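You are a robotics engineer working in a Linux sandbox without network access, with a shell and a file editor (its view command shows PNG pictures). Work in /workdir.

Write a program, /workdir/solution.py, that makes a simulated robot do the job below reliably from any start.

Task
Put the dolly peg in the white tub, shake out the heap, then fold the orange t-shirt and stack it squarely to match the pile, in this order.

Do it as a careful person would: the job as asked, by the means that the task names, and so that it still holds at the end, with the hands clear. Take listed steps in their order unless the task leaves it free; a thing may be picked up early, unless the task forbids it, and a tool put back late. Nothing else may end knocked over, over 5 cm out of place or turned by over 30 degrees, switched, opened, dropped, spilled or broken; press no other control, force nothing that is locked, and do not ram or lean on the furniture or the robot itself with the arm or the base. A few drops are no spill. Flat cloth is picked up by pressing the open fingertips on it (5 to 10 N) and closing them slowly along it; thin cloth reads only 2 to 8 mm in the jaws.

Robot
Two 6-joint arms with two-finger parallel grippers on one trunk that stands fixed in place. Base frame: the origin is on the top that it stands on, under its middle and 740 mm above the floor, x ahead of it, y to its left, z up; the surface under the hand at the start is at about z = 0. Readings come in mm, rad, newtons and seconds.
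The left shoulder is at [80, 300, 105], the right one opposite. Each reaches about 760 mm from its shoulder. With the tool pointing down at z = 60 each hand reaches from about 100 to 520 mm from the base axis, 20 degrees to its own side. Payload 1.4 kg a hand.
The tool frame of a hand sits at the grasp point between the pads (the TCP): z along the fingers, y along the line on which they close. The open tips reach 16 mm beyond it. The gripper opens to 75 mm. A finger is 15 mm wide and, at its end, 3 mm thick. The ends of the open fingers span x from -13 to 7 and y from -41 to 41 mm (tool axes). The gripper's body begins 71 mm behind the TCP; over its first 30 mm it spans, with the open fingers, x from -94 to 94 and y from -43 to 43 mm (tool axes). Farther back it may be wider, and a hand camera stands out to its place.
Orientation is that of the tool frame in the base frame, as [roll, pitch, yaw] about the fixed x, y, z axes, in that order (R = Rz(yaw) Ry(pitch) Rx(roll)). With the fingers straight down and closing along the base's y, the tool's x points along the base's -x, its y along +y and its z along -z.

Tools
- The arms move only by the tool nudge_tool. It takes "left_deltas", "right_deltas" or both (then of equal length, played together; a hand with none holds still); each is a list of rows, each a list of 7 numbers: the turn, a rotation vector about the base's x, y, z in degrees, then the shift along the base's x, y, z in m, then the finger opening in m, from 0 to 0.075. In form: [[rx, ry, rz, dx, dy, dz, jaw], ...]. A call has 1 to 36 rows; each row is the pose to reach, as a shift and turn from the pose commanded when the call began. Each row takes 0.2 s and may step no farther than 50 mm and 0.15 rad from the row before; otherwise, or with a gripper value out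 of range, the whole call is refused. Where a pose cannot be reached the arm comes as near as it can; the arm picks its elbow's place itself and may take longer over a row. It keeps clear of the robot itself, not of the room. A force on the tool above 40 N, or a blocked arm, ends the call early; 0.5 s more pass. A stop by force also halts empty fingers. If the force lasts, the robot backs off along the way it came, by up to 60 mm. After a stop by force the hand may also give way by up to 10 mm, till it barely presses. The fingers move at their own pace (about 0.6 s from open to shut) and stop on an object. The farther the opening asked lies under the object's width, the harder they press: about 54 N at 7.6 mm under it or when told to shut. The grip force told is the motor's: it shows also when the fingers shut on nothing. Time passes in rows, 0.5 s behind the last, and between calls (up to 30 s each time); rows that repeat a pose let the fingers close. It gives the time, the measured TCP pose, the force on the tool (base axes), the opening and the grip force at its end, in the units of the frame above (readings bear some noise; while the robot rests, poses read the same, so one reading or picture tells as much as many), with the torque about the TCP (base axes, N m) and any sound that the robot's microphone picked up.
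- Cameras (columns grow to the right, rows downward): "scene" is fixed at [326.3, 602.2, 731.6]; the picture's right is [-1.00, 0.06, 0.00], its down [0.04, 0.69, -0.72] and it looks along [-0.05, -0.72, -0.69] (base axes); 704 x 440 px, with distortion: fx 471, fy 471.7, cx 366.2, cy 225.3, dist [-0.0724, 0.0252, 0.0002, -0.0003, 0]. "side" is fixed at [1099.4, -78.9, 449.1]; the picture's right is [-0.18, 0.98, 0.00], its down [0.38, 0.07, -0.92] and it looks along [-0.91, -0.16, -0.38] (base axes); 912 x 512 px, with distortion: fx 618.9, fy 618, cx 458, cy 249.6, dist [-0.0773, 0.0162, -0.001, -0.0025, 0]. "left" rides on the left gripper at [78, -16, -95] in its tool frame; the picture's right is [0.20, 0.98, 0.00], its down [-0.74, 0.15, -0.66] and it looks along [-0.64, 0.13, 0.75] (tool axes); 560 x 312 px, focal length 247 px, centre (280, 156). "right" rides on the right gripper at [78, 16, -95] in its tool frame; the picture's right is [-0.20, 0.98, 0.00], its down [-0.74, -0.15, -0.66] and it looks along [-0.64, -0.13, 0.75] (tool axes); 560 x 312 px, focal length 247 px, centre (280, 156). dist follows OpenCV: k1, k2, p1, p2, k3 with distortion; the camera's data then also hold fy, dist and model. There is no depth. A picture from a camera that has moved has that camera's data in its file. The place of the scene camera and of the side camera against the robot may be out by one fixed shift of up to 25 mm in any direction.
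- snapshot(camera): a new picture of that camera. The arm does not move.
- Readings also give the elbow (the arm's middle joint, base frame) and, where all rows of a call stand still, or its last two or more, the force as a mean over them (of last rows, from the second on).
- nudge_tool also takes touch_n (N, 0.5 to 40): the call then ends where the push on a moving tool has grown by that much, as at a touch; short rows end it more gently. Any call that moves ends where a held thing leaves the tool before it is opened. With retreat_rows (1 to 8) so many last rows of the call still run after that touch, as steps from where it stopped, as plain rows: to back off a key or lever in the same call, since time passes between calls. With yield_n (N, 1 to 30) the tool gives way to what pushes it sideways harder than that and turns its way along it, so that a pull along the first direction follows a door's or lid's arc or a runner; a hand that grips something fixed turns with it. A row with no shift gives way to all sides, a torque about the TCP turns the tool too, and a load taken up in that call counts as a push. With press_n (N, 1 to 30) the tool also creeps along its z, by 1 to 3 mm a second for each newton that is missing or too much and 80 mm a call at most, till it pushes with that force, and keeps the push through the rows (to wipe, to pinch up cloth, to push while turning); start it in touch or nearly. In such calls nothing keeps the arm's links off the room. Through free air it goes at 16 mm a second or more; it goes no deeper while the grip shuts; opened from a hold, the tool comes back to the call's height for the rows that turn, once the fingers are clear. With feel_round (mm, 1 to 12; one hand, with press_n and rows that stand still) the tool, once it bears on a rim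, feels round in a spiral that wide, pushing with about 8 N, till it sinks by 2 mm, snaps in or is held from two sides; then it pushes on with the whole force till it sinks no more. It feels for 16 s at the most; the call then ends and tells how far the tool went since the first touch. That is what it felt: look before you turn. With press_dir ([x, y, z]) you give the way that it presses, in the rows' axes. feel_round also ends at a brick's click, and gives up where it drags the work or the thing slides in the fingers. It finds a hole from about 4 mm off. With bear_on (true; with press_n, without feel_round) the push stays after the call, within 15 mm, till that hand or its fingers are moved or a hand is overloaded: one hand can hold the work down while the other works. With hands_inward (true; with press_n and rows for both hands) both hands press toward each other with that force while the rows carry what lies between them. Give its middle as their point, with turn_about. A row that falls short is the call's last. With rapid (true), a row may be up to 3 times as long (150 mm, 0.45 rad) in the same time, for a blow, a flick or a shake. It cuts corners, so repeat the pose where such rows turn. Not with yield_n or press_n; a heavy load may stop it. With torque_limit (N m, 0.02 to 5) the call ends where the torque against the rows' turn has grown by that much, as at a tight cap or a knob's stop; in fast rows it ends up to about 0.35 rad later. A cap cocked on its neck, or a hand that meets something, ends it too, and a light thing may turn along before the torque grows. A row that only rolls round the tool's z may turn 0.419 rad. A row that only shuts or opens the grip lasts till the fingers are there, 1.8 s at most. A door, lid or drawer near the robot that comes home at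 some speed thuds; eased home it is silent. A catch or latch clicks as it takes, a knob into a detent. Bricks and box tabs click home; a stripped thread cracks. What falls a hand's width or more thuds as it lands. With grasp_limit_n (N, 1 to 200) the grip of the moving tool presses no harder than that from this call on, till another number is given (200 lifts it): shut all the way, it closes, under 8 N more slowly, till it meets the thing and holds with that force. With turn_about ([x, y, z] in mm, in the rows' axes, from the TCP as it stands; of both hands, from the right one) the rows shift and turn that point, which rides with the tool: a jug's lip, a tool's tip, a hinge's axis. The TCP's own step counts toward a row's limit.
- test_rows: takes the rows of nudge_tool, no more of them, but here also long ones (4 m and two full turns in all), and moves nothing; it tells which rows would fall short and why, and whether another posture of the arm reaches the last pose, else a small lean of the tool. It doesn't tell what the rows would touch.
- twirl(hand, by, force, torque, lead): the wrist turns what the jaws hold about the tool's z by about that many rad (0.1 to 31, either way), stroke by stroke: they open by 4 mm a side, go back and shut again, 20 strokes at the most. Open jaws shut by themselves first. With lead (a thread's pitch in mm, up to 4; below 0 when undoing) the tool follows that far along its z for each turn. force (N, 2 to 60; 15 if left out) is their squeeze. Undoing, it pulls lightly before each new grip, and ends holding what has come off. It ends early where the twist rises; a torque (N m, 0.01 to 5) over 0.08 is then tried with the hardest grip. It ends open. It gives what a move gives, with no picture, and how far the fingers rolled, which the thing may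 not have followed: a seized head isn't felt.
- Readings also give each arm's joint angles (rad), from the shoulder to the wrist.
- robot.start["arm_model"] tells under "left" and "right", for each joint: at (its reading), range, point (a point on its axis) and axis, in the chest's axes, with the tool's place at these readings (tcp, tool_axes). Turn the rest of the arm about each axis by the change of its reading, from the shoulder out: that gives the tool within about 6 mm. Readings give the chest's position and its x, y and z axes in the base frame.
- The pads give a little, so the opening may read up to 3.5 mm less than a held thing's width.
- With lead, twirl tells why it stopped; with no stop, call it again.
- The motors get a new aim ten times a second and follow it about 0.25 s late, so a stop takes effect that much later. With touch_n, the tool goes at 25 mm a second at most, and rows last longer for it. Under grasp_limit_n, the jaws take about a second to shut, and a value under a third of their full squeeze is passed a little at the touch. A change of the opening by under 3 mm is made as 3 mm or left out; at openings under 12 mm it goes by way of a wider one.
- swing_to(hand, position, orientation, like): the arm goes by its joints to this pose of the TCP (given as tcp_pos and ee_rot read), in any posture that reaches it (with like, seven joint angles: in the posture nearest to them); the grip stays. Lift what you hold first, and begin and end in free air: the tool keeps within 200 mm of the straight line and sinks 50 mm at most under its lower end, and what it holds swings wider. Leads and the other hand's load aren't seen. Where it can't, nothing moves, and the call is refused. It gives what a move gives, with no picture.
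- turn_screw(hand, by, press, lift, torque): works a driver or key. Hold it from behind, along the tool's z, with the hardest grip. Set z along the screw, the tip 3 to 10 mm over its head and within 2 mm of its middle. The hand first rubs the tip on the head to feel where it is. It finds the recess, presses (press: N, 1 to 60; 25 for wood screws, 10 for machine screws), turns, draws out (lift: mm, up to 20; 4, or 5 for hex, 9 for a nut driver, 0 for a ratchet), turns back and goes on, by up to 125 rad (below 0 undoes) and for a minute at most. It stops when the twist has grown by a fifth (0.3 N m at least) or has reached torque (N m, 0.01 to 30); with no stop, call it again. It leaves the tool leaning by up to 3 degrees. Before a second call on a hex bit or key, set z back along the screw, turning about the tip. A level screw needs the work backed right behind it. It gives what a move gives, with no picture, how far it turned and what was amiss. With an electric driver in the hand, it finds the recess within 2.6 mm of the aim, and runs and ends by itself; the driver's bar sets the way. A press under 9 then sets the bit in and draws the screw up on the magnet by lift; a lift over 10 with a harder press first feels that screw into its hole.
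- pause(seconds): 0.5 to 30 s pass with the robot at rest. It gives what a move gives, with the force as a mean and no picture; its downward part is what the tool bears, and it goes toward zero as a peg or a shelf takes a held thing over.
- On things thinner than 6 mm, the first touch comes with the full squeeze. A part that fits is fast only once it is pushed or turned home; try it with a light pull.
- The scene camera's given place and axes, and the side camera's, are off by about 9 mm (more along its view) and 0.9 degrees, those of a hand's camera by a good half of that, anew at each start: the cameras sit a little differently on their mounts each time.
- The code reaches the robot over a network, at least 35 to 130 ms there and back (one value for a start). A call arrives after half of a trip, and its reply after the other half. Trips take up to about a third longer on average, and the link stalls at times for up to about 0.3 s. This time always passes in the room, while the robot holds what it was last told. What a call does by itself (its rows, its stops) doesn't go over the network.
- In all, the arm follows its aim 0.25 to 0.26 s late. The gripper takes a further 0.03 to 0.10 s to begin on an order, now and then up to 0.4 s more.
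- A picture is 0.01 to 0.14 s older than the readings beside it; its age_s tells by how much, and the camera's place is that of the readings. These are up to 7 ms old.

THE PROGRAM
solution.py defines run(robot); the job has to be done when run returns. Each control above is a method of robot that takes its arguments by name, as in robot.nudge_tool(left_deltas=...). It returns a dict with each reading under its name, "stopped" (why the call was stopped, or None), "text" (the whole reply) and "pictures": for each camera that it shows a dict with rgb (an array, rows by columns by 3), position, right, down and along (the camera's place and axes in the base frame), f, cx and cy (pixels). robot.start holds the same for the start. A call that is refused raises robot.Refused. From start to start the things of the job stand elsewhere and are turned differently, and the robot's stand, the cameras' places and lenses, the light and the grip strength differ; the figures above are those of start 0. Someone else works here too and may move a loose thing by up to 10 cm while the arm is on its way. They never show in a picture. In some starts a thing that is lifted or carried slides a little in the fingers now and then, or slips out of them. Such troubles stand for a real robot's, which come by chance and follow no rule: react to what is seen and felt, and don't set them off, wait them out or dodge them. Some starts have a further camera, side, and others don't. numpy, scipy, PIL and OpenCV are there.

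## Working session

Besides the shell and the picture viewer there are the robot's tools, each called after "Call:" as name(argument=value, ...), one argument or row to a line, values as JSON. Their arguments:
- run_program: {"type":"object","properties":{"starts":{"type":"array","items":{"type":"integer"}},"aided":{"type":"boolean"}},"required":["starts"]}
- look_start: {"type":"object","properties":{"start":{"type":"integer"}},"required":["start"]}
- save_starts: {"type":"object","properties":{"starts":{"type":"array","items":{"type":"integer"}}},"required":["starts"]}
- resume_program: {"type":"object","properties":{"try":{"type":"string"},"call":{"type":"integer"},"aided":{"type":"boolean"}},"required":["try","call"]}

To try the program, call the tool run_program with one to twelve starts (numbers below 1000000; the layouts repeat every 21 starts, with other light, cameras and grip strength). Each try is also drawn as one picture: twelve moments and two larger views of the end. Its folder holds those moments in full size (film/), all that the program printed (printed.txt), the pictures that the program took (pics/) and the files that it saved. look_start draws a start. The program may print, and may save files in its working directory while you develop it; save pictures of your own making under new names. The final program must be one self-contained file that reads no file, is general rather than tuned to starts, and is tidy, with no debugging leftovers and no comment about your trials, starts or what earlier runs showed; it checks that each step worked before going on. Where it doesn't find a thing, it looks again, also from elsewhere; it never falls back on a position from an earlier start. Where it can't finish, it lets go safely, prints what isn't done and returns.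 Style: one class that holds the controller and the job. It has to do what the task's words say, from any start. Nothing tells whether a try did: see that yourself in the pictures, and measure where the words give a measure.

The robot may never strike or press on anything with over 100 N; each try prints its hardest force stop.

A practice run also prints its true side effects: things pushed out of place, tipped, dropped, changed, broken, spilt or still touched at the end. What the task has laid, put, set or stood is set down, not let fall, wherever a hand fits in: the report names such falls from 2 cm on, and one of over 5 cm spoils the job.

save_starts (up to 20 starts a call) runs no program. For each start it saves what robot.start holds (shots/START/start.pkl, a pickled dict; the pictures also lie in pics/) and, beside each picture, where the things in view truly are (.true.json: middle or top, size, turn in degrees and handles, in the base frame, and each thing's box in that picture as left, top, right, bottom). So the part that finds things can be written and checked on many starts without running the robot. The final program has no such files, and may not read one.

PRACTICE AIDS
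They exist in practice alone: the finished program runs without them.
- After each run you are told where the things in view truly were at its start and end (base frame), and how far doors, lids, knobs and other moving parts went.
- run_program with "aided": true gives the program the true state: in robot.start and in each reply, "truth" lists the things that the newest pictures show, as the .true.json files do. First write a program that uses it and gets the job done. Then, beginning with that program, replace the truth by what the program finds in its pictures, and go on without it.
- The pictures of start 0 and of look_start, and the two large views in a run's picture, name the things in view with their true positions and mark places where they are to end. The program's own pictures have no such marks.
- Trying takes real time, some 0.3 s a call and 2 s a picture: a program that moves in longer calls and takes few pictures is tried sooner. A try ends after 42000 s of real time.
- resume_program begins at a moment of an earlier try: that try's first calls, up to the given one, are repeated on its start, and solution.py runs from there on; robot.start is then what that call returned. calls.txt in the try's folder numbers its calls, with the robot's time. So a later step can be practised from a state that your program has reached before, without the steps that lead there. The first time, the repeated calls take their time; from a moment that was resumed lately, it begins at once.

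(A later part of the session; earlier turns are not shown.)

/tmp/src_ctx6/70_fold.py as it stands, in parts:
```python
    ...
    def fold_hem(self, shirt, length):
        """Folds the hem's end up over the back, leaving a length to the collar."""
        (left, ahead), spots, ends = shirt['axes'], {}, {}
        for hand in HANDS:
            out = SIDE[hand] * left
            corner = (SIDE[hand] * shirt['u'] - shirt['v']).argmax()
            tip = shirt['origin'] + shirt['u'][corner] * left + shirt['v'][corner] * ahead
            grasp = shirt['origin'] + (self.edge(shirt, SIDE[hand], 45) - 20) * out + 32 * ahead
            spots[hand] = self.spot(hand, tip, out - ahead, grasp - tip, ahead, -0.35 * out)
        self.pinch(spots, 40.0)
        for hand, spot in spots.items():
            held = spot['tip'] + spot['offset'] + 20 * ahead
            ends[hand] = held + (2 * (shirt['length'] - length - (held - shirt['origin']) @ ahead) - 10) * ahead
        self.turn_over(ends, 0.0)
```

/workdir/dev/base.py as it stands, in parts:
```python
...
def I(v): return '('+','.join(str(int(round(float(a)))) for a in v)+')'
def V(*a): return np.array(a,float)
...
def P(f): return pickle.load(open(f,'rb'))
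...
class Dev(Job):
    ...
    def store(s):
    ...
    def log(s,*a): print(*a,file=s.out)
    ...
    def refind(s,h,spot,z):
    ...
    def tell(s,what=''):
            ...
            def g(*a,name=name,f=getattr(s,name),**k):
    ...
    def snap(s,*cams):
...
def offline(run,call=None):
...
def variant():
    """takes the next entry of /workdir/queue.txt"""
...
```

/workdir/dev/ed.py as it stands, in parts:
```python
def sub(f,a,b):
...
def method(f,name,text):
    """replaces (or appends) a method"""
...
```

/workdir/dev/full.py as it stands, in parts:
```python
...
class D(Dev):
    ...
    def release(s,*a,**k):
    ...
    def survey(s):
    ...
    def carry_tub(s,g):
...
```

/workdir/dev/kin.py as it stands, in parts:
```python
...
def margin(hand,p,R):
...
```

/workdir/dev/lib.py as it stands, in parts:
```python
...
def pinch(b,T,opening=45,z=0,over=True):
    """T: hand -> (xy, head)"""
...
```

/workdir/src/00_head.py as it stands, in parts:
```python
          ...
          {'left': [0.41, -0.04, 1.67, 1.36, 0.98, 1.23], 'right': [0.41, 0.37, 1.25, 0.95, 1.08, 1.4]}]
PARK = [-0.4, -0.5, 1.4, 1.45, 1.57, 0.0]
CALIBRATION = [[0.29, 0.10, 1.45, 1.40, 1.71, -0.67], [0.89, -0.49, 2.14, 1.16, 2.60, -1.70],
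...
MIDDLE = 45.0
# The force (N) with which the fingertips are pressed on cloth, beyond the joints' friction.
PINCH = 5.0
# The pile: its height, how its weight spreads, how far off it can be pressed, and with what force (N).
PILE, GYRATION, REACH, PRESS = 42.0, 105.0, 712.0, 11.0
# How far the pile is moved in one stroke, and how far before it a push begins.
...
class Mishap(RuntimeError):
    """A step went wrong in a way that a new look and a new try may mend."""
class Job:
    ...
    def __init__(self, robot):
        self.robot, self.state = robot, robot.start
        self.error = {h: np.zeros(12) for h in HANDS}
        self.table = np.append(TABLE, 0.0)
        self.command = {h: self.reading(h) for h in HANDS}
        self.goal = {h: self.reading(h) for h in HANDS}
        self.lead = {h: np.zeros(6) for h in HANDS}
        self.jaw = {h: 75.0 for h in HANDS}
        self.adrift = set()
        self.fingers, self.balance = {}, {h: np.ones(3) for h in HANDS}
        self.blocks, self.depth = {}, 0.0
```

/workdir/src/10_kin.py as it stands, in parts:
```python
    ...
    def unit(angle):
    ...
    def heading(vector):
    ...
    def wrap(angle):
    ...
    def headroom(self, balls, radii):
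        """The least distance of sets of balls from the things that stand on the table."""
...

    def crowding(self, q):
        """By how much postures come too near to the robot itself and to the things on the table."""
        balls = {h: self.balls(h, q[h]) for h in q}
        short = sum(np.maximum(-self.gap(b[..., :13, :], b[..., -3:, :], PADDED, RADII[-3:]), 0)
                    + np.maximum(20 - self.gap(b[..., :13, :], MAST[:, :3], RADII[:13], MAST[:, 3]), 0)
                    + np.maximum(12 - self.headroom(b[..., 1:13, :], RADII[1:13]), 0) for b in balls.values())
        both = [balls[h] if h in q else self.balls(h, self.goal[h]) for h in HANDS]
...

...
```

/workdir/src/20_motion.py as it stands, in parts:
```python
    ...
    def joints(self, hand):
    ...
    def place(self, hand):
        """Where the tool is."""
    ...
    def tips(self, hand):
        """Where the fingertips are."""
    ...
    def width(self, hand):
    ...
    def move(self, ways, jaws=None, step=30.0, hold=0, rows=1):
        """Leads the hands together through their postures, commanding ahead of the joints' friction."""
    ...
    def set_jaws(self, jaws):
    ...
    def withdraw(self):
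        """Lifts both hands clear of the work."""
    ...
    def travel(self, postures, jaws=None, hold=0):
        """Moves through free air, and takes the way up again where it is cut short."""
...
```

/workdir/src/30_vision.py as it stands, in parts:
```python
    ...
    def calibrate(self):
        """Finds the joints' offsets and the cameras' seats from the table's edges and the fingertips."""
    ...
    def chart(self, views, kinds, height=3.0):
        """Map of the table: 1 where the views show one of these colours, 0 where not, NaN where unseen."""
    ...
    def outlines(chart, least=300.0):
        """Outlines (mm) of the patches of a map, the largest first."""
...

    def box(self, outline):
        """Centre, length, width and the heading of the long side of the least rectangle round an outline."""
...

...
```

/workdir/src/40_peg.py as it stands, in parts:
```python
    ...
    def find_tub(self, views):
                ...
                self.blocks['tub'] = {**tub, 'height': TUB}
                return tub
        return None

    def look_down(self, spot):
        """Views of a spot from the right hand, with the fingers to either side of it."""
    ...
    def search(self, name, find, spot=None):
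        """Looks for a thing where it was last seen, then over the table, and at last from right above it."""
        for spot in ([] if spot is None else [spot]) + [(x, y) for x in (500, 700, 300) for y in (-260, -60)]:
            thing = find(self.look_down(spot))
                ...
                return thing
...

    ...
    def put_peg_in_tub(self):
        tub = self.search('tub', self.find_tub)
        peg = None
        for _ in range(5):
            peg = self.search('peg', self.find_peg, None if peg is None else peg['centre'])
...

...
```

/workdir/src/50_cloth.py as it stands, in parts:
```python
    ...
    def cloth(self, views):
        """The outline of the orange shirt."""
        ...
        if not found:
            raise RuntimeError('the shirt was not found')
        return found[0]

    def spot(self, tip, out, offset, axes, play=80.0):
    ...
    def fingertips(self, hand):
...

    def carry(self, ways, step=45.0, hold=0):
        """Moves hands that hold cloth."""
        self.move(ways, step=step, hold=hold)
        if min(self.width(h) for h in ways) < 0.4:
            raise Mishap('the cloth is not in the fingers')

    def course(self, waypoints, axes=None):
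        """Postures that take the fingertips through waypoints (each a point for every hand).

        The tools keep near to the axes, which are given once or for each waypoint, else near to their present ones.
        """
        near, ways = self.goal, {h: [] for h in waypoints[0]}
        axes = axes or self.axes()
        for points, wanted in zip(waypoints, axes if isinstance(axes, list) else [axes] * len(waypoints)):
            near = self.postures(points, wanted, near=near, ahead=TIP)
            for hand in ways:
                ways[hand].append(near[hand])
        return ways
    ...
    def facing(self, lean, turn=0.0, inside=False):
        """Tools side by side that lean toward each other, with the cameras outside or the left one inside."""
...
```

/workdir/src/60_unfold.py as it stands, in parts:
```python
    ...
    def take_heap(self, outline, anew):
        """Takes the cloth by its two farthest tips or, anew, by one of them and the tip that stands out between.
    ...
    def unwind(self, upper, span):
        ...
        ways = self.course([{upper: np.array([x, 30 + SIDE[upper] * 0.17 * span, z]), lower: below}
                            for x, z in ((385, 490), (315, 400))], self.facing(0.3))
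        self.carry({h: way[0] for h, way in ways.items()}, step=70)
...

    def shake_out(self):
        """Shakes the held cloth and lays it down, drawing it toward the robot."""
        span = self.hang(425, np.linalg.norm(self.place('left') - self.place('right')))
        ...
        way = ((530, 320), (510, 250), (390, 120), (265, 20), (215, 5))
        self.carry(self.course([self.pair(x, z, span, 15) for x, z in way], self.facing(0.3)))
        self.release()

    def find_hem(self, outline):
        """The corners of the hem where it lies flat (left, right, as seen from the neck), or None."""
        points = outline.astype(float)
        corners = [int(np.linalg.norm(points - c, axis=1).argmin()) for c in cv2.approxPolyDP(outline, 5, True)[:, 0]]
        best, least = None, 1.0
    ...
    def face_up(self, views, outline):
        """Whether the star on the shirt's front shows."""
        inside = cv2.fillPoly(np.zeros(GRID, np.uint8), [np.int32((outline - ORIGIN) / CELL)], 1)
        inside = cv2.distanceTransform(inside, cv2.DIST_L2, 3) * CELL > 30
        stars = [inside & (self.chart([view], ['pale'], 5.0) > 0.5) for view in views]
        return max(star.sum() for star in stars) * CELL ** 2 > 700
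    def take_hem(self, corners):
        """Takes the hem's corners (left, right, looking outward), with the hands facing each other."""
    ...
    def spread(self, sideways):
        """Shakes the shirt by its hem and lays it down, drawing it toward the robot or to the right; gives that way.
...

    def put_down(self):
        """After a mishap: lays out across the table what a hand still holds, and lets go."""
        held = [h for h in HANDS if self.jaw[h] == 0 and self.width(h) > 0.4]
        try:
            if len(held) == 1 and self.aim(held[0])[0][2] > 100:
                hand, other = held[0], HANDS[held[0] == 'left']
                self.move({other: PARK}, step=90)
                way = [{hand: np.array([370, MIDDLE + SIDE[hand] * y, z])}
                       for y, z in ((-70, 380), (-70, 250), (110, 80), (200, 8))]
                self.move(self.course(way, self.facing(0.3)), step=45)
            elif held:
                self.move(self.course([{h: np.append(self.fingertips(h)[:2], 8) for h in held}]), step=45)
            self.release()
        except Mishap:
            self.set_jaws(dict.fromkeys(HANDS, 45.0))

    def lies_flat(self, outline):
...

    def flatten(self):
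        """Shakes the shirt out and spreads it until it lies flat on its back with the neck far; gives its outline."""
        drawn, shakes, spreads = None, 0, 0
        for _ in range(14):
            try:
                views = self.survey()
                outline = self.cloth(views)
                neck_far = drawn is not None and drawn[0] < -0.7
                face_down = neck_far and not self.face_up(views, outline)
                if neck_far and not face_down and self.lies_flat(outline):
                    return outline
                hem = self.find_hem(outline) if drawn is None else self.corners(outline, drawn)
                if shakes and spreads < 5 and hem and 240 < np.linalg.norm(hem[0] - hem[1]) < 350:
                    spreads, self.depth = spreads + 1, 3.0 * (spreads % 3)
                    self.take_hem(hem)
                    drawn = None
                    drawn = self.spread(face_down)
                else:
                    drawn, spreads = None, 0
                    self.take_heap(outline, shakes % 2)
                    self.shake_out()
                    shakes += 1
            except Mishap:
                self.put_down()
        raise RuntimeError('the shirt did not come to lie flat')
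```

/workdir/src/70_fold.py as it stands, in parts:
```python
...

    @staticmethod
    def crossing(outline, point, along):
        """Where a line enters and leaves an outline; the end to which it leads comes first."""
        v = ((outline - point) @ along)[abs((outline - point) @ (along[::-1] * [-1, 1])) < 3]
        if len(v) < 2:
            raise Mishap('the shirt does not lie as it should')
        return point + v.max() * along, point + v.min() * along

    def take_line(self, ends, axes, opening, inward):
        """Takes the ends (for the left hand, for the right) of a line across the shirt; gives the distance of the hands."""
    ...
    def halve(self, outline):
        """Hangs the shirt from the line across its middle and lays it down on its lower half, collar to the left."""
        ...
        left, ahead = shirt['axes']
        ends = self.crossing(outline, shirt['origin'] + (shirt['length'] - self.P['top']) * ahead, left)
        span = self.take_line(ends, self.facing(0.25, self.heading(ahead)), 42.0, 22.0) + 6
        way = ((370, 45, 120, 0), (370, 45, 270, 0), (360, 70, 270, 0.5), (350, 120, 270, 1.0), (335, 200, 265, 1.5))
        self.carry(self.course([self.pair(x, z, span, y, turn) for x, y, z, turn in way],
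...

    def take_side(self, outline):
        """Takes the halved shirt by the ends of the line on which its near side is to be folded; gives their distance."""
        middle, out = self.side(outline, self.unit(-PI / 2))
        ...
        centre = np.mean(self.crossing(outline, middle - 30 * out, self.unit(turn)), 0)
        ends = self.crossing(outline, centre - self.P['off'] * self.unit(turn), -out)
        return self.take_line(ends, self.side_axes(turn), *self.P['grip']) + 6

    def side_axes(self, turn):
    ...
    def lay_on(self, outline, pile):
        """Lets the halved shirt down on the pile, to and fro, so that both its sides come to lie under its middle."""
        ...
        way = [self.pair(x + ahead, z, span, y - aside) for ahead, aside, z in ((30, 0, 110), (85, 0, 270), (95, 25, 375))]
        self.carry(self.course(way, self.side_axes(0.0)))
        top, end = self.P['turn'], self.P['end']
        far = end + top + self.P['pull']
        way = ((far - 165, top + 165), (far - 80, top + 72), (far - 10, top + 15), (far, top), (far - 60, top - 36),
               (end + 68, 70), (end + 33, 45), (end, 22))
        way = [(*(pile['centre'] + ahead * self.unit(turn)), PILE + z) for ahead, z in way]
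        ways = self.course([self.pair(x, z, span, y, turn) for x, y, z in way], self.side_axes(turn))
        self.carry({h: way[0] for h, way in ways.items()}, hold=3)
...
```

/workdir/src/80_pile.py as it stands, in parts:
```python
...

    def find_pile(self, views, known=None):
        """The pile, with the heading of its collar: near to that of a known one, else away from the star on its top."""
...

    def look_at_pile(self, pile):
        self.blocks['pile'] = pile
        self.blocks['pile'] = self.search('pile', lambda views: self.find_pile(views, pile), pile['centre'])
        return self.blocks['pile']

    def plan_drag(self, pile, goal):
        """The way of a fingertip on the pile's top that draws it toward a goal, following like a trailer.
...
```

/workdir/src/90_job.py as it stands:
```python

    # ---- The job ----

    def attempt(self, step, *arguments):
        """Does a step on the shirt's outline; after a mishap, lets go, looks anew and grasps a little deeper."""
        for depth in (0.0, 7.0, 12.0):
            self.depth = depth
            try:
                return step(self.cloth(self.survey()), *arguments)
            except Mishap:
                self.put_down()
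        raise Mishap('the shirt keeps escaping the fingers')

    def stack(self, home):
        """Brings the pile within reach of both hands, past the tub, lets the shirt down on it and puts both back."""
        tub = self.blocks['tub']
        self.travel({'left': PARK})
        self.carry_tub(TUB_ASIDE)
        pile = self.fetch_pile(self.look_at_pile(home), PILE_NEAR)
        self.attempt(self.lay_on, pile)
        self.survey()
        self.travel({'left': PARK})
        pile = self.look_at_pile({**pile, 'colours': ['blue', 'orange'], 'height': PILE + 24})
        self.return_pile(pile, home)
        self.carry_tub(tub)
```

```bash
cd /workdir; cp -r src backup/src_ctx12; python3 - <<'E'
import sys; sys.path.insert(0,'dev')
from ed import *
sub('00',"""# The force (N) with which the fingertips""","""# The folded shirt: the length of its top layer from the collar, and the width of its three panels.
TOP_LAYER, PANEL = 207.0, 189.0
# The force (N) with which the fingertips""")
sub('00',"""PARK = [""","""LOOKOUTS = [(x, y) for x in (500, 700, 300) for y in (-260, -60)]
PARK = [""")
sub('00',"""        self.blocks, self.depth = {}, 0.0
""","""        self.blocks, self.homes = {}, {}
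        self.depth, self.drawn = 0.0, None
""")
sub('40',"[spot]) + [(x, y) for x in (500, 700, 300) for y in (-260, -60)]:","[spot]) + LOOKOUTS:")
sub('40',"""        tub = self.search('tub', self.find_tub)
        peg = None
""","""        tub, peg = self.search('tub', self.find_tub), None
""")
sub('40',"""< 45:
                return tub
""","""< 45:
                self.homes['tub'] = tub
                return
""")
# cloth
sub('50',"""            raise RuntimeError('the shirt was not found')
        return found[0]
""","""            raise Mishap('the shirt does not show')
        return found[0]

    def look_at_shirt(self):
        \"\"\"Views of the working area, from further places while the shirt does not show, and the shirt's outline.\"\"\"
        views = self.survey()
        for spot in LOOKOUTS:
            try:
                return views, self.cloth(views)
            except Mishap:
                views += self.look_down(spot)
        raise RuntimeError('the shirt was not found')
""")
sub('50',"""        for hand, spot in spots.items():
            self.refind(hand, spot, height)
""","""        for hand, spot in spots.items():
            if 'out' in spot:
                self.refind(hand, spot, height)
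""")
method('50','carry','''
    def carry(self, ways, step=45.0, hold=0):
        """Moves hands that hold cloth; high over the table, a move that is cut short is taken up again once."""
        try:
            self.move(ways, step=step, hold=hold)
        except Mishap:
            if not all(self.holds(h) and self.place(h)[2] > 120 for h in ways):
                raise
            ways = {h: np.reshape(way, (-1, 6)) for h, way in ways.items()}
            nearest = sum(np.linalg.norm(way - self.joints(h), axis=1) for h, way in ways.items()).argmin()
            self.move({h: way[nearest:] for h, way in ways.items()}, step=30, hold=hold)
        if not all(self.holds(h) for h in ways):
            raise Mishap('the cloth is not in the fingers')

    def holds(self, hand):
        return self.jaw[hand] == 0 and self.width(hand) > 0.4
''')
sub('60','''        """Shakes the held cloth and lays it down, drawing it toward the robot."""''','''        """Shakes the held cloth and lays it down, drawing it toward the robot; gives how wide it has opened."""''')
sub('60',"""self.facing(0.3)))
        self.release()

    def find_hem""","""self.facing(0.3)))
        self.release()
        return span

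    def find_hem""")
sub('60',"""        points = outline.astype(float)
        corners = [""","""        if cv2.contourArea(outline) < 80000:
            return None
        points = outline.astype(float)
        corners = [""")
method('60','put_down','''
    def put_down(self):
        """After a mishap: lays down what the hands still hold, from one hand across the table, and lets go."""
        held = [h for h in HANDS if self.holds(h)]
        try:
            if len(held) == 1 and self.place(held[0])[2] > 130:
                self.move({HANDS[held[0] == 'left']: PARK}, step=90)
                way = ((0, 400), (0, 260), (150, 90), (230, 8))
                self.move(self.course([{held[0]: np.array([370, y, z])} for y, z in way], self.facing(0.3)), step=45)
            elif held:
                spots = {h: self.tips(h)[:2] for h in held}
                self.move(self.course([{h: np.append(spot, self.level(spot) + 12) for h, spot in spots.items()}]), step=35)
            self.release()
        except Mishap:
            self.set_jaws(dict.fromkeys(HANDS, 45.0))
''')
sub('10',"""    def crowding(self, q):""","""    def level(self, spot):
        \"\"\"The height of what stands at a spot or close to it.\"\"\"
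        return 100 - self.headroom(np.append(spot, 100)[None], 0.0)

    def crowding(self, q):""")
method('60','flatten','''
    def flatten(self):
        """Shakes the shirt out and spreads it until it lies flat on its back with the neck far; gives its outline."""
        shakes, spreads, anew = 0, 0, False
        for _ in range(20):
            try:
                views, outline = self.look_at_shirt()
                neck_far = self.drawn is not None and self.drawn[0] < -0.7
                face_down = neck_far and not self.face_up(views, outline)
                if neck_far and not face_down and self.lies_flat(outline):
                    return outline
                hem = self.find_hem(outline) if self.drawn is None else self.corners(outline, self.drawn)
                if spreads < 5 and hem and 240 < np.linalg.norm(hem[0] - hem[1]) < 350:
                    spreads, self.depth = spreads + 1, 3.0 * (spreads % 3)
                    self.take_hem(hem)
                    self.drawn = None
                    self.drawn = self.spread(face_down)
                else:
                    self.drawn, spreads = None, 0
                    self.take_heap(outline, anew)
                    span, shakes = self.shake_out(), shakes + 1
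                    anew = not anew and (span > 450 or shakes % 3 == 0)
            except Mishap:
                self.put_down()
        raise RuntimeError('the shirt did not come to lie flat')
''')
# fold
sub('70',"self.P['top']","TOP_LAYER")
sub('70',"""self.heading(ahead)), 42.0, 22.0) + 6
""","""self.heading(ahead)), 22.0)
        self.drawn = None
""")
method('70','take_line','''
    def take_line(self, ends, axes, inward):
        """Takes the ends (for the left hand, for the right) of a line across the shirt; gives the span that keeps it taut."""
        out = (ends[0] - ends[1]) / np.linalg.norm(ends[0] - ends[1])
        self.pinch({h: self.spot(end, SIDE[h] * out, -inward * SIDE[h] * out, axes[h], 8.0) for h, end in zip(HANDS, ends)}, 42.0)
        return np.linalg.norm(self.fingertips('left') - self.fingertips('right')) + 6
''')
method('70','side_axes','')
sub('70',"self.P['off']","(PANEL / 2 + 2.5)")
sub('70',"self.side_axes(turn), *self.P['grip']) + 6","self.facing(0.3, turn), 26.0)")
sub('70',"self.side_axes(0.0)","self.facing(0.3)")
sub('70',"self.side_axes(turn))","self.facing(0.3, turn))")
sub('70',"""        top, end = self.P['turn'], self.P['end']
        far = end + top + self.P['pull']
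        way = ((far - 165, top + 165), (far - 80, top + 72), (far - 10, top + 15), (far, top), (far - 60, top - 36),
               (end + 68, 70), (end + 33, 45), (end, 22))
""","""        near, far = 14.5 - PANEL / 2, 22.5 + PANEL / 2
        way = ((far - 165, PANEL + 165), (far - 80, PANEL + 72), (far - 10, PANEL + 15), (far, PANEL), (far - 60, PANEL - 36),
               (near + 68, 70), (near + 33, 45), (near, 22))
""")
sub('70',"""    def take_side(""","""    def lies_halved(self, outline):
        shirt = self.box(outline)
        return (370 < shirt['length'] < 480 and 200 < shirt['width'] < 275 and abs(np.sin(shirt['along'])) < 0.35
                and cv2.contourArea(outline) > 62000)

    def take_side(""")
sub('70',"is to be folded; gives their distance.","is to be folded; gives the span.")
# pile
method('80','find_pile','''
    def find_pile(self, views, collar=None):
        """The pile, bare or with the shirt on it, and the heading of its collar: near to a given one, else away from its star."""
        for colours, height in ((['blue'], PILE), (['blue', 'orange'], PILE + PACKET)):
            for outline in self.outlines(self.chart(views, colours, height - 8), 15000):
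                pile = {**self.box(outline), 'height': height}
                if 200 < pile['length'] < 320 and 165 < pile['width'] < 270:
                    if collar is None:
                        star = self.inside(cv2.convexHull(outline), 14) & (self.chart(views, ['white'], PILE) > 0.5)
                        if star.sum() < 50 or height > PILE:
                            continue
                        collar = self.heading(pile['centre'] - ORIGIN - CELL * np.argwhere(star).mean(0)[::-1])
                    return {**pile, 'along': collar + self.wrap(4 * (pile['along'] - collar)) / 4}
        return None
''')
method('80','look_at_pile','''
    def look_at_pile(self, pile):
        self.blocks['pile'] = pile
        self.blocks['pile'] = self.search('pile', lambda views: self.find_pile(views, pile['along']), pile['centre'])
        return self.blocks['pile']
''')
sub('30',"""    def box(self, outline):""","""    @staticmethod
    def inside(outline, margin):
        \"\"\"The cells of the map that lie inside an outline by more than a margin.\"\"\"
        filled = cv2.fillPoly(np.zeros(GRID, np.uint8), [np.int32((outline - ORIGIN) / CELL)], 1)
        return cv2.distanceTransform(filled, cv2.DIST_L2, 3) * CELL > margin

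    def box(self, outline):""")
sub('60',"""        inside = cv2.fillPoly(np.zeros(GRID, np.uint8), [np.int32((outline - ORIGIN) / CELL)], 1)
        inside = cv2.distanceTransform(inside, cv2.DIST_L2, 3) * CELL > 30
        stars = [inside & (""","""        stars = [self.inside(outline, 30) & (""")
sub('00',"""# The pile: its height, how its weight spreads, how far off it can be pressed, and with what force (N).
PILE, GYRATION, REACH, PRESS = 42.0, 105.0, 712.0, 11.0""","""# The pile: its height, what the shirt adds, how its weight spreads, how far off it can be pressed, and with what force (N).
PILE, PACKET, GYRATION, REACH, PRESS = 42.0, 24.0, 105.0, 712.0, 11.0""")
method('80','stroke','''
    def stroke(self, move, goal):
        """Makes one stroke on the pile, and looks where it has got to."""
        pile = self.blocks.pop('pile')
        try:
            pile = {**pile, 'centre': pile['centre'] + move(pile, goal)}
        except Mishap:
            pass
        self.look_at_pile(pile)
''')
method('80','fetch_pile','''
    def fetch_pile(self, goal):
        """Draws the pile to where both hands reach over it."""
        self.look_at_pile(self.blocks['pile'])
        for _ in range(9):
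            if np.linalg.norm(goal['centre'] - self.blocks['pile']['centre']) < 24:
                return self.blocks['pile']
            self.stroke(self.drag, goal)
        raise RuntimeError('the pile could not be brought within reach')
''')
method('80','return_pile','''
    def return_pile(self):
        """Pushes the pile back to its place."""
        home = self.homes['pile']
        self.travel({'left': PARK})
        self.look_at_pile(self.blocks['pile'])
        for _ in range(10):
            pile = self.blocks['pile']
            if (home['centre'] - pile['centre']) @ self.unit(pile['along'] - PI / 2) < 14:
                return
            self.stroke(self.shove, home)
        raise RuntimeError('the pile could not be pushed back')
''')
open('src/90_job.py','w').write('''
    # ---- The job ----

    def fold(self):
        """Flattens the shirt and halves it, until that has worked; after a miss, it grasps a little deeper."""
        for depth in (0.0, 6.0, 10.0, 0.0):
            outline, self.depth = self.flatten(), depth
            try:
                self.halve(outline)
                if self.lies_halved(self.look_at_shirt()[1]):
                    return
            except Mishap:
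                self.put_down()
        raise RuntimeError('the shirt could not be halved')

    def on_pile(self, pile):
        """The outline of the shirt as seen from above the pile, in the pile's axes (along, across); empty if none is on it."""
        self.travel({'left': PARK})
        found = self.outlines(self.chart(self.look_down(pile['centre']), ['orange'], PILE + PACKET - 8), 1500)
        axes = np.array([self.unit(pile['along']), self.unit(pile['along'] + PI / 2)])
        return np.float32([(outline - pile['centre']) @ axes.T for outline in found][:1]).reshape(-1, 2)

    def misfit(self, pile):
        """How far an edge of the shirt lies from that of the pile, at the most; infinite if the shirt is not square."""
        outline = self.on_pile(pile)
        if not len(outline) or cv2.contourArea(cv2.convexHull(outline)) < 0.8 * np.ptp(outline, axis=0).prod():
            return np.inf
        return abs(np.array([outline.max(0), -outline.min(0)]) - [pile['length'] / 2, pile['width'] / 2]).max()

    def stack(self, pile):
        """Lets the halved shirt down on the pile; tells whether it then lies squarely."""
        for self.depth in (0.0, 6.0, 10.0):
            outline = self.look_at_shirt()[1]
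            if not self.lies_halved(outline):
                break
            try:
                self.lay_on(outline, pile)
                return self.misfit(pile) < 26
            except Mishap:
                self.put_down()
        return False

    def unstack(self, pile):
        """Lifts whatever part of the shirt lies on the pile, and lays the shirt out beside it."""
        top = cv2.boxPoints((pile['centre'], (pile['length'], pile['width']), np.degrees(pile['along'])))
        for _ in range(4):
            self.travel({'left': PARK})
            covered = self.inside(top, 6) & (self.chart(self.look_down(pile['centre']), ['orange'], PILE + 8) > 0.5)
            depth = cv2.distanceTransform(np.uint8(covered), cv2.DIST_L2, 3) * CELL
            if depth.max() < 8:
                return
            spot = ORIGIN + CELL * np.array(np.unravel_index(depth.argmax(), GRID))[::-1]
            try:
                self.pinch({'right': {'tip': spot, 'offset': 0, 'axes': self.facing(0.1)['right']}}, 45.0, PILE + 8)
                self.carry(self.course([{'right': np.append(spot, z)} for z in (200, 430)]))
            except Mishap:
                pass
            self.put_down()
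        raise RuntimeError('the shirt could not be taken off the pile')

    def fold_and_stack(self):
        """Folds the shirt onto the pile, which is brought near past the tub; begins anew where it does not lie squarely."""
        self.homes['pile'] = self.look_at_pile(self.search('pile', self.find_pile))
        for spare in (2, 1, 0):
            self.fold()
            self.travel({'left': PARK})
            self.carry_tub(TUB_ASIDE)
            pile = self.fetch_pile(PILE_NEAR)
            if self.stack(pile):
                return
            if spare:
                self.unstack(pile)
                self.return_pile()
        raise RuntimeError('the shirt does not lie squarely on the pile')

    def put_back(self):
        """Brings the pile and then the tub back to their places."""
        if 'pile' in self.homes:
            self.return_pile()
            self.carry_tub(self.homes['tub'])
        self.travel(dict.fromkeys(HANDS, PARK))

    def run(self):
        """Does the job; where a step cannot be finished, lets go, tidies up and tells what is not done."""
        steps = [('put the peg in the tub', lambda: (self.calibrate(), self.put_peg_in_tub())),
                 ('shake out, fold and stack the shirt', self.fold_and_stack)]
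        for number, (name, step) in enumerate(steps):
            if not self.attempt(step):
                print('Not done:', '; '.join(name for name, _ in steps[number:]))
                break
        if not self.attempt(self.put_back):
            print('Not done: put the pile and the tub back in their places')

    def attempt(self, step):
        try:
            step()
            return True
        except Exception as error:
            print('Stopped:', error)
        try:
            self.put_down()
            self.withdraw()
        except (RuntimeError, self.robot.Refused):
            pass
        return False


def run(robot):
    Job(robot).run()
''')
E
cat src/70_fold.py | sed -n '36,100p'; cat dev/mock.py dev/dry.py
```

```text
            raise Mishap('the shirt does not lie as it should')
        return point + v.max() * along, point + v.min() * along

    def take_line(self, ends, axes, inward):
        """Takes the ends (for the left hand, for the right) of a line across the shirt; gives the span that keeps it taut."""
        out = (ends[0] - ends[1]) / np.linalg.norm(ends[0] - ends[1])
        self.pinch({h: self.spot(end, SIDE[h] * out, -inward * SIDE[h] * out, axes[h], 8.0) for h, end in zip(HANDS, ends)}, 42.0)
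        return np.linalg.norm(self.fingertips('left') - self.fingertips('right')) + 6

    def halve(self, outline):
        """Hangs the shirt from the line across its middle and lays it down on its lower half, collar to the left."""
        shirt = self.measure(outline)
        left, ahead = shirt['axes']
        ends = self.crossing(outline, shirt['origin'] + (shirt['length'] - TOP_LAYER) * ahead, left)
        span = self.take_line(ends, self.facing(0.25, self.heading(ahead)), 22.0)
        self.drawn = None
        way = ((370, 45, 120, 0), (370, 45, 270, 0), (360, 70, 270, 0.5), (350, 120, 270, 1.0), (335, 200, 265, 1.5))
        self.carry(self.course([self.pair(x, z, span, y, turn) for x, y, z, turn in way],
                               [self.facing(0.3, turn) for *_, turn in way]), hold=2)
        way = ((335, 240, 225), (340, 190, 175), (346, 115, 145), (352, 50, 80), (356, 0, 35), (360, -40, 8))
        self.carry(self.course([self.pair(x, z, span, y, 1.55) for x, y, z in way], self.facing(0.3, 1.55)), step=35)
        self.release(40.0)

    def lies_halved(self, outline):
        shirt = self.box(outline)
        return (370 < shirt['length'] < 480 and 200 < shirt['width'] < 275 and abs(np.sin(shirt['along'])) < 0.35
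                and cv2.contourArea(outline) > 62000)

    def take_side(self, outline):
        """Takes the halved shirt by the ends of the line on which its near side is to be folded; gives the span."""
        middle, out = self.side(outline, self.unit(-PI / 2))
        turn = self.heading(-out) - PI / 2
        centre = np.mean(self.crossing(outline, middle - 30 * out, self.unit(turn)), 0)
        ends = self.crossing(outline, centre - (PANEL / 2 + 2.5) * self.unit(turn), -out)
        return self.take_line(ends, self.facing(0.3, turn), 26.0)

    def lay_on(self, outline, pile):
        """Lets the halved shirt down on the pile, to and fro, so that both its sides come to lie under its middle."""
        span, turn = self.take_side(outline), pile['along'] - PI / 2
        x, y = np.mean([self.fingertips(h)[:2] for h in HANDS], 0)
        way = [self.pair(x + ahead, z, span, y - aside) for ahead, aside, z in ((30, 0, 110), (85, 0, 270), (95, 25, 375))]
        self.carry(self.course(way, self.facing(0.3)))
        near, far = 14.5 - PANEL / 2, 22.5 + PANEL / 2
        way = ((far - 165, PANEL + 165), (far - 80, PANEL + 72), (far - 10, PANEL + 15), (far, PANEL), (far - 60, PANEL - 36),
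               (near + 68, 70), (near + 33, 45), (near, 22))
        way = [(*(pile['centre'] + ahead * self.unit(turn)), PILE + z) for ahead, z in way]
        ways = self.course([self.pair(x, z, span, y, turn) for x, y, z in way], self.facing(0.3, turn))
        self.carry({h: way[0] for h, way in ways.items()}, hold=3)
        self.carry({h: way[1:] for h, way in ways.items()}, step=30, hold=1)
        self.settle(HANDS)
        self.release(36.0)
"""kinematic stand-in for the robot: checks row limits and reach"""
import sys,os,pickle,runpy,json,glob
sys.path.insert(0,'/workdir/dev')
from base import *
class Refused(Exception): pass
class Mock:
    Refused=Refused
    def __init__(s,k,state=None):
        s.start=P(f'/workdir/shots/{k}/start.pkl'); s.t=0; s.state=state
        s.truth=json.load(open(f'/workdir/shots/{k}/pics/000_scene.true.json'))['things']; s.start['truth']=s.truth
        s.q={h:np.delete(np.array(s.start[h+'_joint angles']),2) for h in HANDS}; s.jaw={h:75. for h in HANDS}
        if state:
            d=P(f'/workdir/runs/{state[0]}/st{state[1]:03d}.pkl'); s.q,s.jaw=dict(d['command']),dict(d['jaw']); s.start.update(s.reply())
    def reply(s):
        r={'stopped':None,'text':'left_','time_s':round(s.t,1),'truth':s.truth}
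        for h in HANDS: r.update({h+'_contact_force':[0,0,0],h+'_wrist_torque':[0,0,0],h+'_grip_width':max(s.jaw[h],4),h+'_joint angles':list(np.insert(s.q[h],2,0))})
        return r
    def nudge_tool(s,left_deltas=None,right_deltas=None,rapid=False,**kw):
        k=3 if rapid else 1
        for h,rows in (('left',left_deltas),('right',right_deltas)):
            if rows is None: continue
            assert 1<=len(rows)<=36; a=p0,R0=Job.forward(h,s.q[h])
            for i,w in enumerate(rows):
                b=(p0+1000*np.array(w[3:6]),Rotation.from_rotvec(w[:3],degrees=True).as_matrix()@R0)
                assert np.linalg.norm(a[0]-b[0])<=50*k and Rotation.from_matrix(a[1]@b[1].T).magnitude()<=0.15*k and 0<=w[6]<=0.075,(h,i,w)
                q,m=Job.inverse(h,*b); assert m>-0.16,(h,i,b[0],q); a=b; assert 'rapid' not in kw
                low=min((b[0][2]+b[1][2]@BODY.T).min(),b[0][2]+20)
                if low<3: print('low',h,I(b[0]),round(low),file=sys.stderr)
            s.q[h]=q; s.jaw[h]=1000*rows[-1][6]; n=len(rows)
        s.t+=0.2*n+0.5
        return s.reply()
    def pause(s,seconds): s.t+=seconds; return s.reply()
    def snapshot(s,camera):
        pic=s.start['pictures'].get(camera,s.start['pictures']['left'])
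        if s.state and camera in HANDS:
            f=[f for f in sorted(glob.glob(f'/workdir/runs/{s.state[0]}/p*_{camera}.pkl')) if abs(P(f)['reading'][camera]-s.q[camera]).max()<0.08 and int(f.split('/')[-1][1:4])<=s.state[1]]
            if f: pic=P(f[-1])
        return {'pictures':{camera:pic},'truth':s.truth,'stopped':None,'text':''}
if __name__=='__main__':
    state=(sys.argv[2],int(sys.argv[3])) if len(sys.argv)>3 else None
    for k in sys.argv[1].split(','):
        d=f'/tmp/mock_start{k}'; os.makedirs(d,exist_ok=True); os.chdir(d)
        m=Mock(int(k)%21,state); runpy.run_path('/workdir/solution.py')['run'](m); print('mock ok',k,round(m.t),'s',file=sys.stderr)
"""dry.py start run call: mock with refind switched off; reports arm gaps"""
import sys; sys.path.insert(0,'/workdir/dev')
from mock import *
import base
base.Dev.refind=lambda s,h,p,z:None
base.Dev.stretch=lambda s:(lambda d:290 if d<300 else 490)(s.place('left')[1]-s.place('right')[1])
note=base.Dev.note
import numpy as np
def pathgap(s,c):
    n=len(next(iter(c.values()))); return min(s.gap(*[s.balls(h,np.array(c[h][i])+s.error[h][:6] if h in c else s.goal[h]) for h in HANDS]) for i in range(n)), min(s.headroom(s.balls(h,np.array(c[h])+s.error[h][:6])[:,1:13],RADII[1:13]).min() for h in c), min((lambda b:s.gap(b[:,:13],b[:,-3:],PADDED,RADII[-3:]).min())(s.balls(h,np.array(c[h])+s.error[h][:6])) for h in c)
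def n2(s,c):
    note(s,c); s.log('      gap',I(pathgap(s,c)),*[I(100*s.aim(h)[1][:,2])+I(100*s.aim(h)[1][:,0]) for h in c])
base.Dev.note=n2
k=sys.argv[1]; d=f'/tmp/mock_start{k}'; os.makedirs(d,exist_ok=True); os.chdir(d)
m=Mock(int(k)%21,(sys.argv[2],int(sys.argv[3])) if len(sys.argv)>3 else None); runpy.run_path(os.environ.get('SOL','/workdir/solution.py'))['run'](m)
import re; print(re.sub(r' e\([^)]*\) F\([^)]*\)| w=[\d.]+| t=\S+','',open('log.txt').read().replace('\n      gap',' gap')))
```

```bash
cd /workdir; python3 - <<'E'
import sys; sys.path.insert(0,'dev')
from ed import *
sub('90',"""        for self.depth in (0.0, 6.0, 10.0):
            outline = self.look_at_shirt()[1]
""","""        for depth in (0.0, 6.0, 10.0):
            outline, self.depth = self.look_at_shirt()[1], depth
""")
sub('90',"""        steps = [('put the peg in the tub', lambda: (self.calibrate(), self.put_peg_in_tub())),
                 ('shake out, fold and stack the shirt', self.fold_and_stack)]
""","""        steps = [('calibrate the arms', self.calibrate), ('put the peg in the tub', self.put_peg_in_tub),
                 ('shake out, fold and stack the shirt', self.fold_and_stack)]
""")
E
cat > dev/full.py <<'E'
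import sys,traceback; sys.path.insert(0,'/workdir/dev')
import base
from base import *
class D(Dev):
    def lay_on(s,o,p):
        s.log('LAY',I(p['centre']),round(np.degrees(p['along'])),I([p['length'],p['width']])); Job.lay_on(s,o,p); s.withdraw(); s.tell('laid')
    def on_pile(s,p):
        o=Job.on_pile(s,p)
        if len(o): s.log('PACKET',s.n,I(o.min(0)),I(o.max(0)),round(float(cv2.contourArea(cv2.convexHull(o))/np.ptp(o,axis=0).prod()),2))
        return o
    def misfit(s,p):
        m=Job.misfit(s,p); s.log('MISFIT',m); print('misfit %.0f'%m); return m
    def lies_halved(s,o):
        r=Job.lies_halved(s,o); b=s.box(o); s.log('HALVED',r,I([b['length'],b['width'],np.degrees(b['along']),cv2.contourArea(o)])); return r
    def release(s,*a,**k):
        s.log('RELEASE',s.n,sys._getframe(1).f_code.co_name); s.snap('scene'); Job.release(s,*a,**k)
    def hang(s,*a):
        r=Job.hang(s,*a); s.log('HUNG',s.n,sys._getframe(1).f_code.co_name,round(r)); return r
    def carry(s,*a,**k):
        Job.carry(s,*a,**k)
        if sys._getframe(1).f_code.co_name=='lay_on': s.snap('scene'); s.log('SHOT',s.n,'lay_on')
    def survey(s):
        if time.time()-s.t0>s.P.get('cap',6000): s.homes={}; raise RuntimeError('dev time')
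        v=Job.survey(s); s.log('LOOK',s.n,sys._getframe(2).f_code.co_name); s.snap('side'); s.shirt(); return v
    def measure(s,o):
        m=Job.measure(s,o); s.log('MEASURE',I(m['origin']),m['axes'][1],I([m['width'],m['length'],cv2.contourArea(o)])); return m
    def carry_tub(s,g):
        s.log('TUB',I(g['centre']))
        try: Job.carry_tub(s,g)
        finally: s.tell('tub')
    def fold(s):
        h=s.homes['pile']; s.log('HOME',I(h['centre']),round(np.degrees(h['along'])),I([h['length'],h['width']])); Job.fold(s)
    def stroke(s,move,g):
        p=s.blocks['pile']; s.log('STROKE',move.__name__,'pile',I(p['centre']),round(np.degrees(p['along'])),I([p['length'],p['width']]))
        def m(*a):
            try: return move(*a)
            except Mishap as e: s.log('FAILED',e); print(s.n,e); raise
        try: return Job.stroke(s,m,g)
        finally: s.tell()
    def attempt(s,step):
        def f():
            try: step()
            except Exception: s.log(traceback.format_exc()); raise
        return Job.attempt(s,f)
def run(robot):
    j=D(robot); j.P=variant(); j.log('P',j.P)
    for k,v in j.P.items():
        if k.isupper(): setattr(base,k,v)
    j.run(); j.tell('end'); j.store()
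E
cat > solution.py <<'E'
import sys; sys.path.insert(0,'/workdir/dev')
from full import run
E
cat > /tmp/t2.py <<'E'
import sys; sys.path.insert(0,'/workdir/dev')
from sv import *
import re
# offline check of the new finders on stored pictures
r='049_start3'; L=open(f'/workdir/runs/{r}/log.txt').read().split('\n')
fs=sorted(int(f.split('/')[-1][1:4]) for f in glob.glob(f'/workdir/runs/{r}/p*_right.pkl'))
j=offline(r); j.homes={}
for c in fs:
    if 55<c<72 or c>250:
        vs=[v for v in views(r,c,2) if v['hand']=='right']
        p=j.find_pile(vs,None if c<100 else 1.7)
        print(c,p and (I(p['centre']),round(np.degrees(p['along'])),I([p['length'],p['width']]),p['height']),end=' | ')
j.blocks={'pile':dict(centre=V(425,-178),along=1.6,length=229,width=189,height=42.)}
print([round(float(j.level(V(x,-178)))) for x in (425,510,540,580,650)])
print(cv2.boxPoints((V(425,-178),(229.,189.),np.degrees(1.6))))
E
python3 /tmp/t2.py; for i in $(seq 12); do echo cap=5600; done > queue.txt; python3 dev/mock.py 3 2>&1 | tail -8; for i in $(seq 12); do echo cap=5600; done > queue.txt
```

```text
56 None | 58 None | 60 ('(824,-154)', 123, '(222,177)', 42.0) | 62 ('(822,-156)', 123, '(221,184)', 42.0) | 64 ('(827,-153)', 122, '(222,186)', 42.0) | 66 ('(827,-153)', 122, '(222,185)', 42.0) | 69 None | 252 ('(428,-174)', 94, '(219,181)', 42.0) | 255 None | 259 None | 280 None | 283 ('(437,-178)', 90, '(226,216)', 66.0) | 286 None | 290 ('(437,-177)', 89, '(234,211)', 66.0) | 292 ('(436,-177)', 90, '(232,214)', 66.0) | 304 None | 306 ('(561,-177)', 92, '(222,219)', 66.0) | 320 ('(691,-161)', 105, '(230,214)', 66.0) | 322 ('(687,-159)', 106, '(234,220)', 66.0) | 334 ('(746,-146)', 113, '(236,216)', 66.0) | 336 ('(747,-145)', 113, '(237,216)', 66.0) | 347 ('(764,-139)', 114, '(251,245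)', 66.0) | 349 ('(781,-135)', 115, '(242,214)', 66.0) | 360 ('(831,-142)', 108, '(235,223)', 66.0) | 362 ('(825,-144)', 110, '(240,230)', 66.0) | 366 ('(823,-146)', 109, '(240,221)', 66.0) | 376 None | 378 None | [42, 42, 39, 16, 0]
[[ 333.88 -295.21]
 [ 522.8  -289.69]
 [ 516.12  -60.79]
 [ 327.2   -66.31]]
mock ok 3 271 s
cap=5600
Stopped: the peg did not get into the tub
255 None
Not done: put the peg in the tub; shake out, fold and stack the shirt
```

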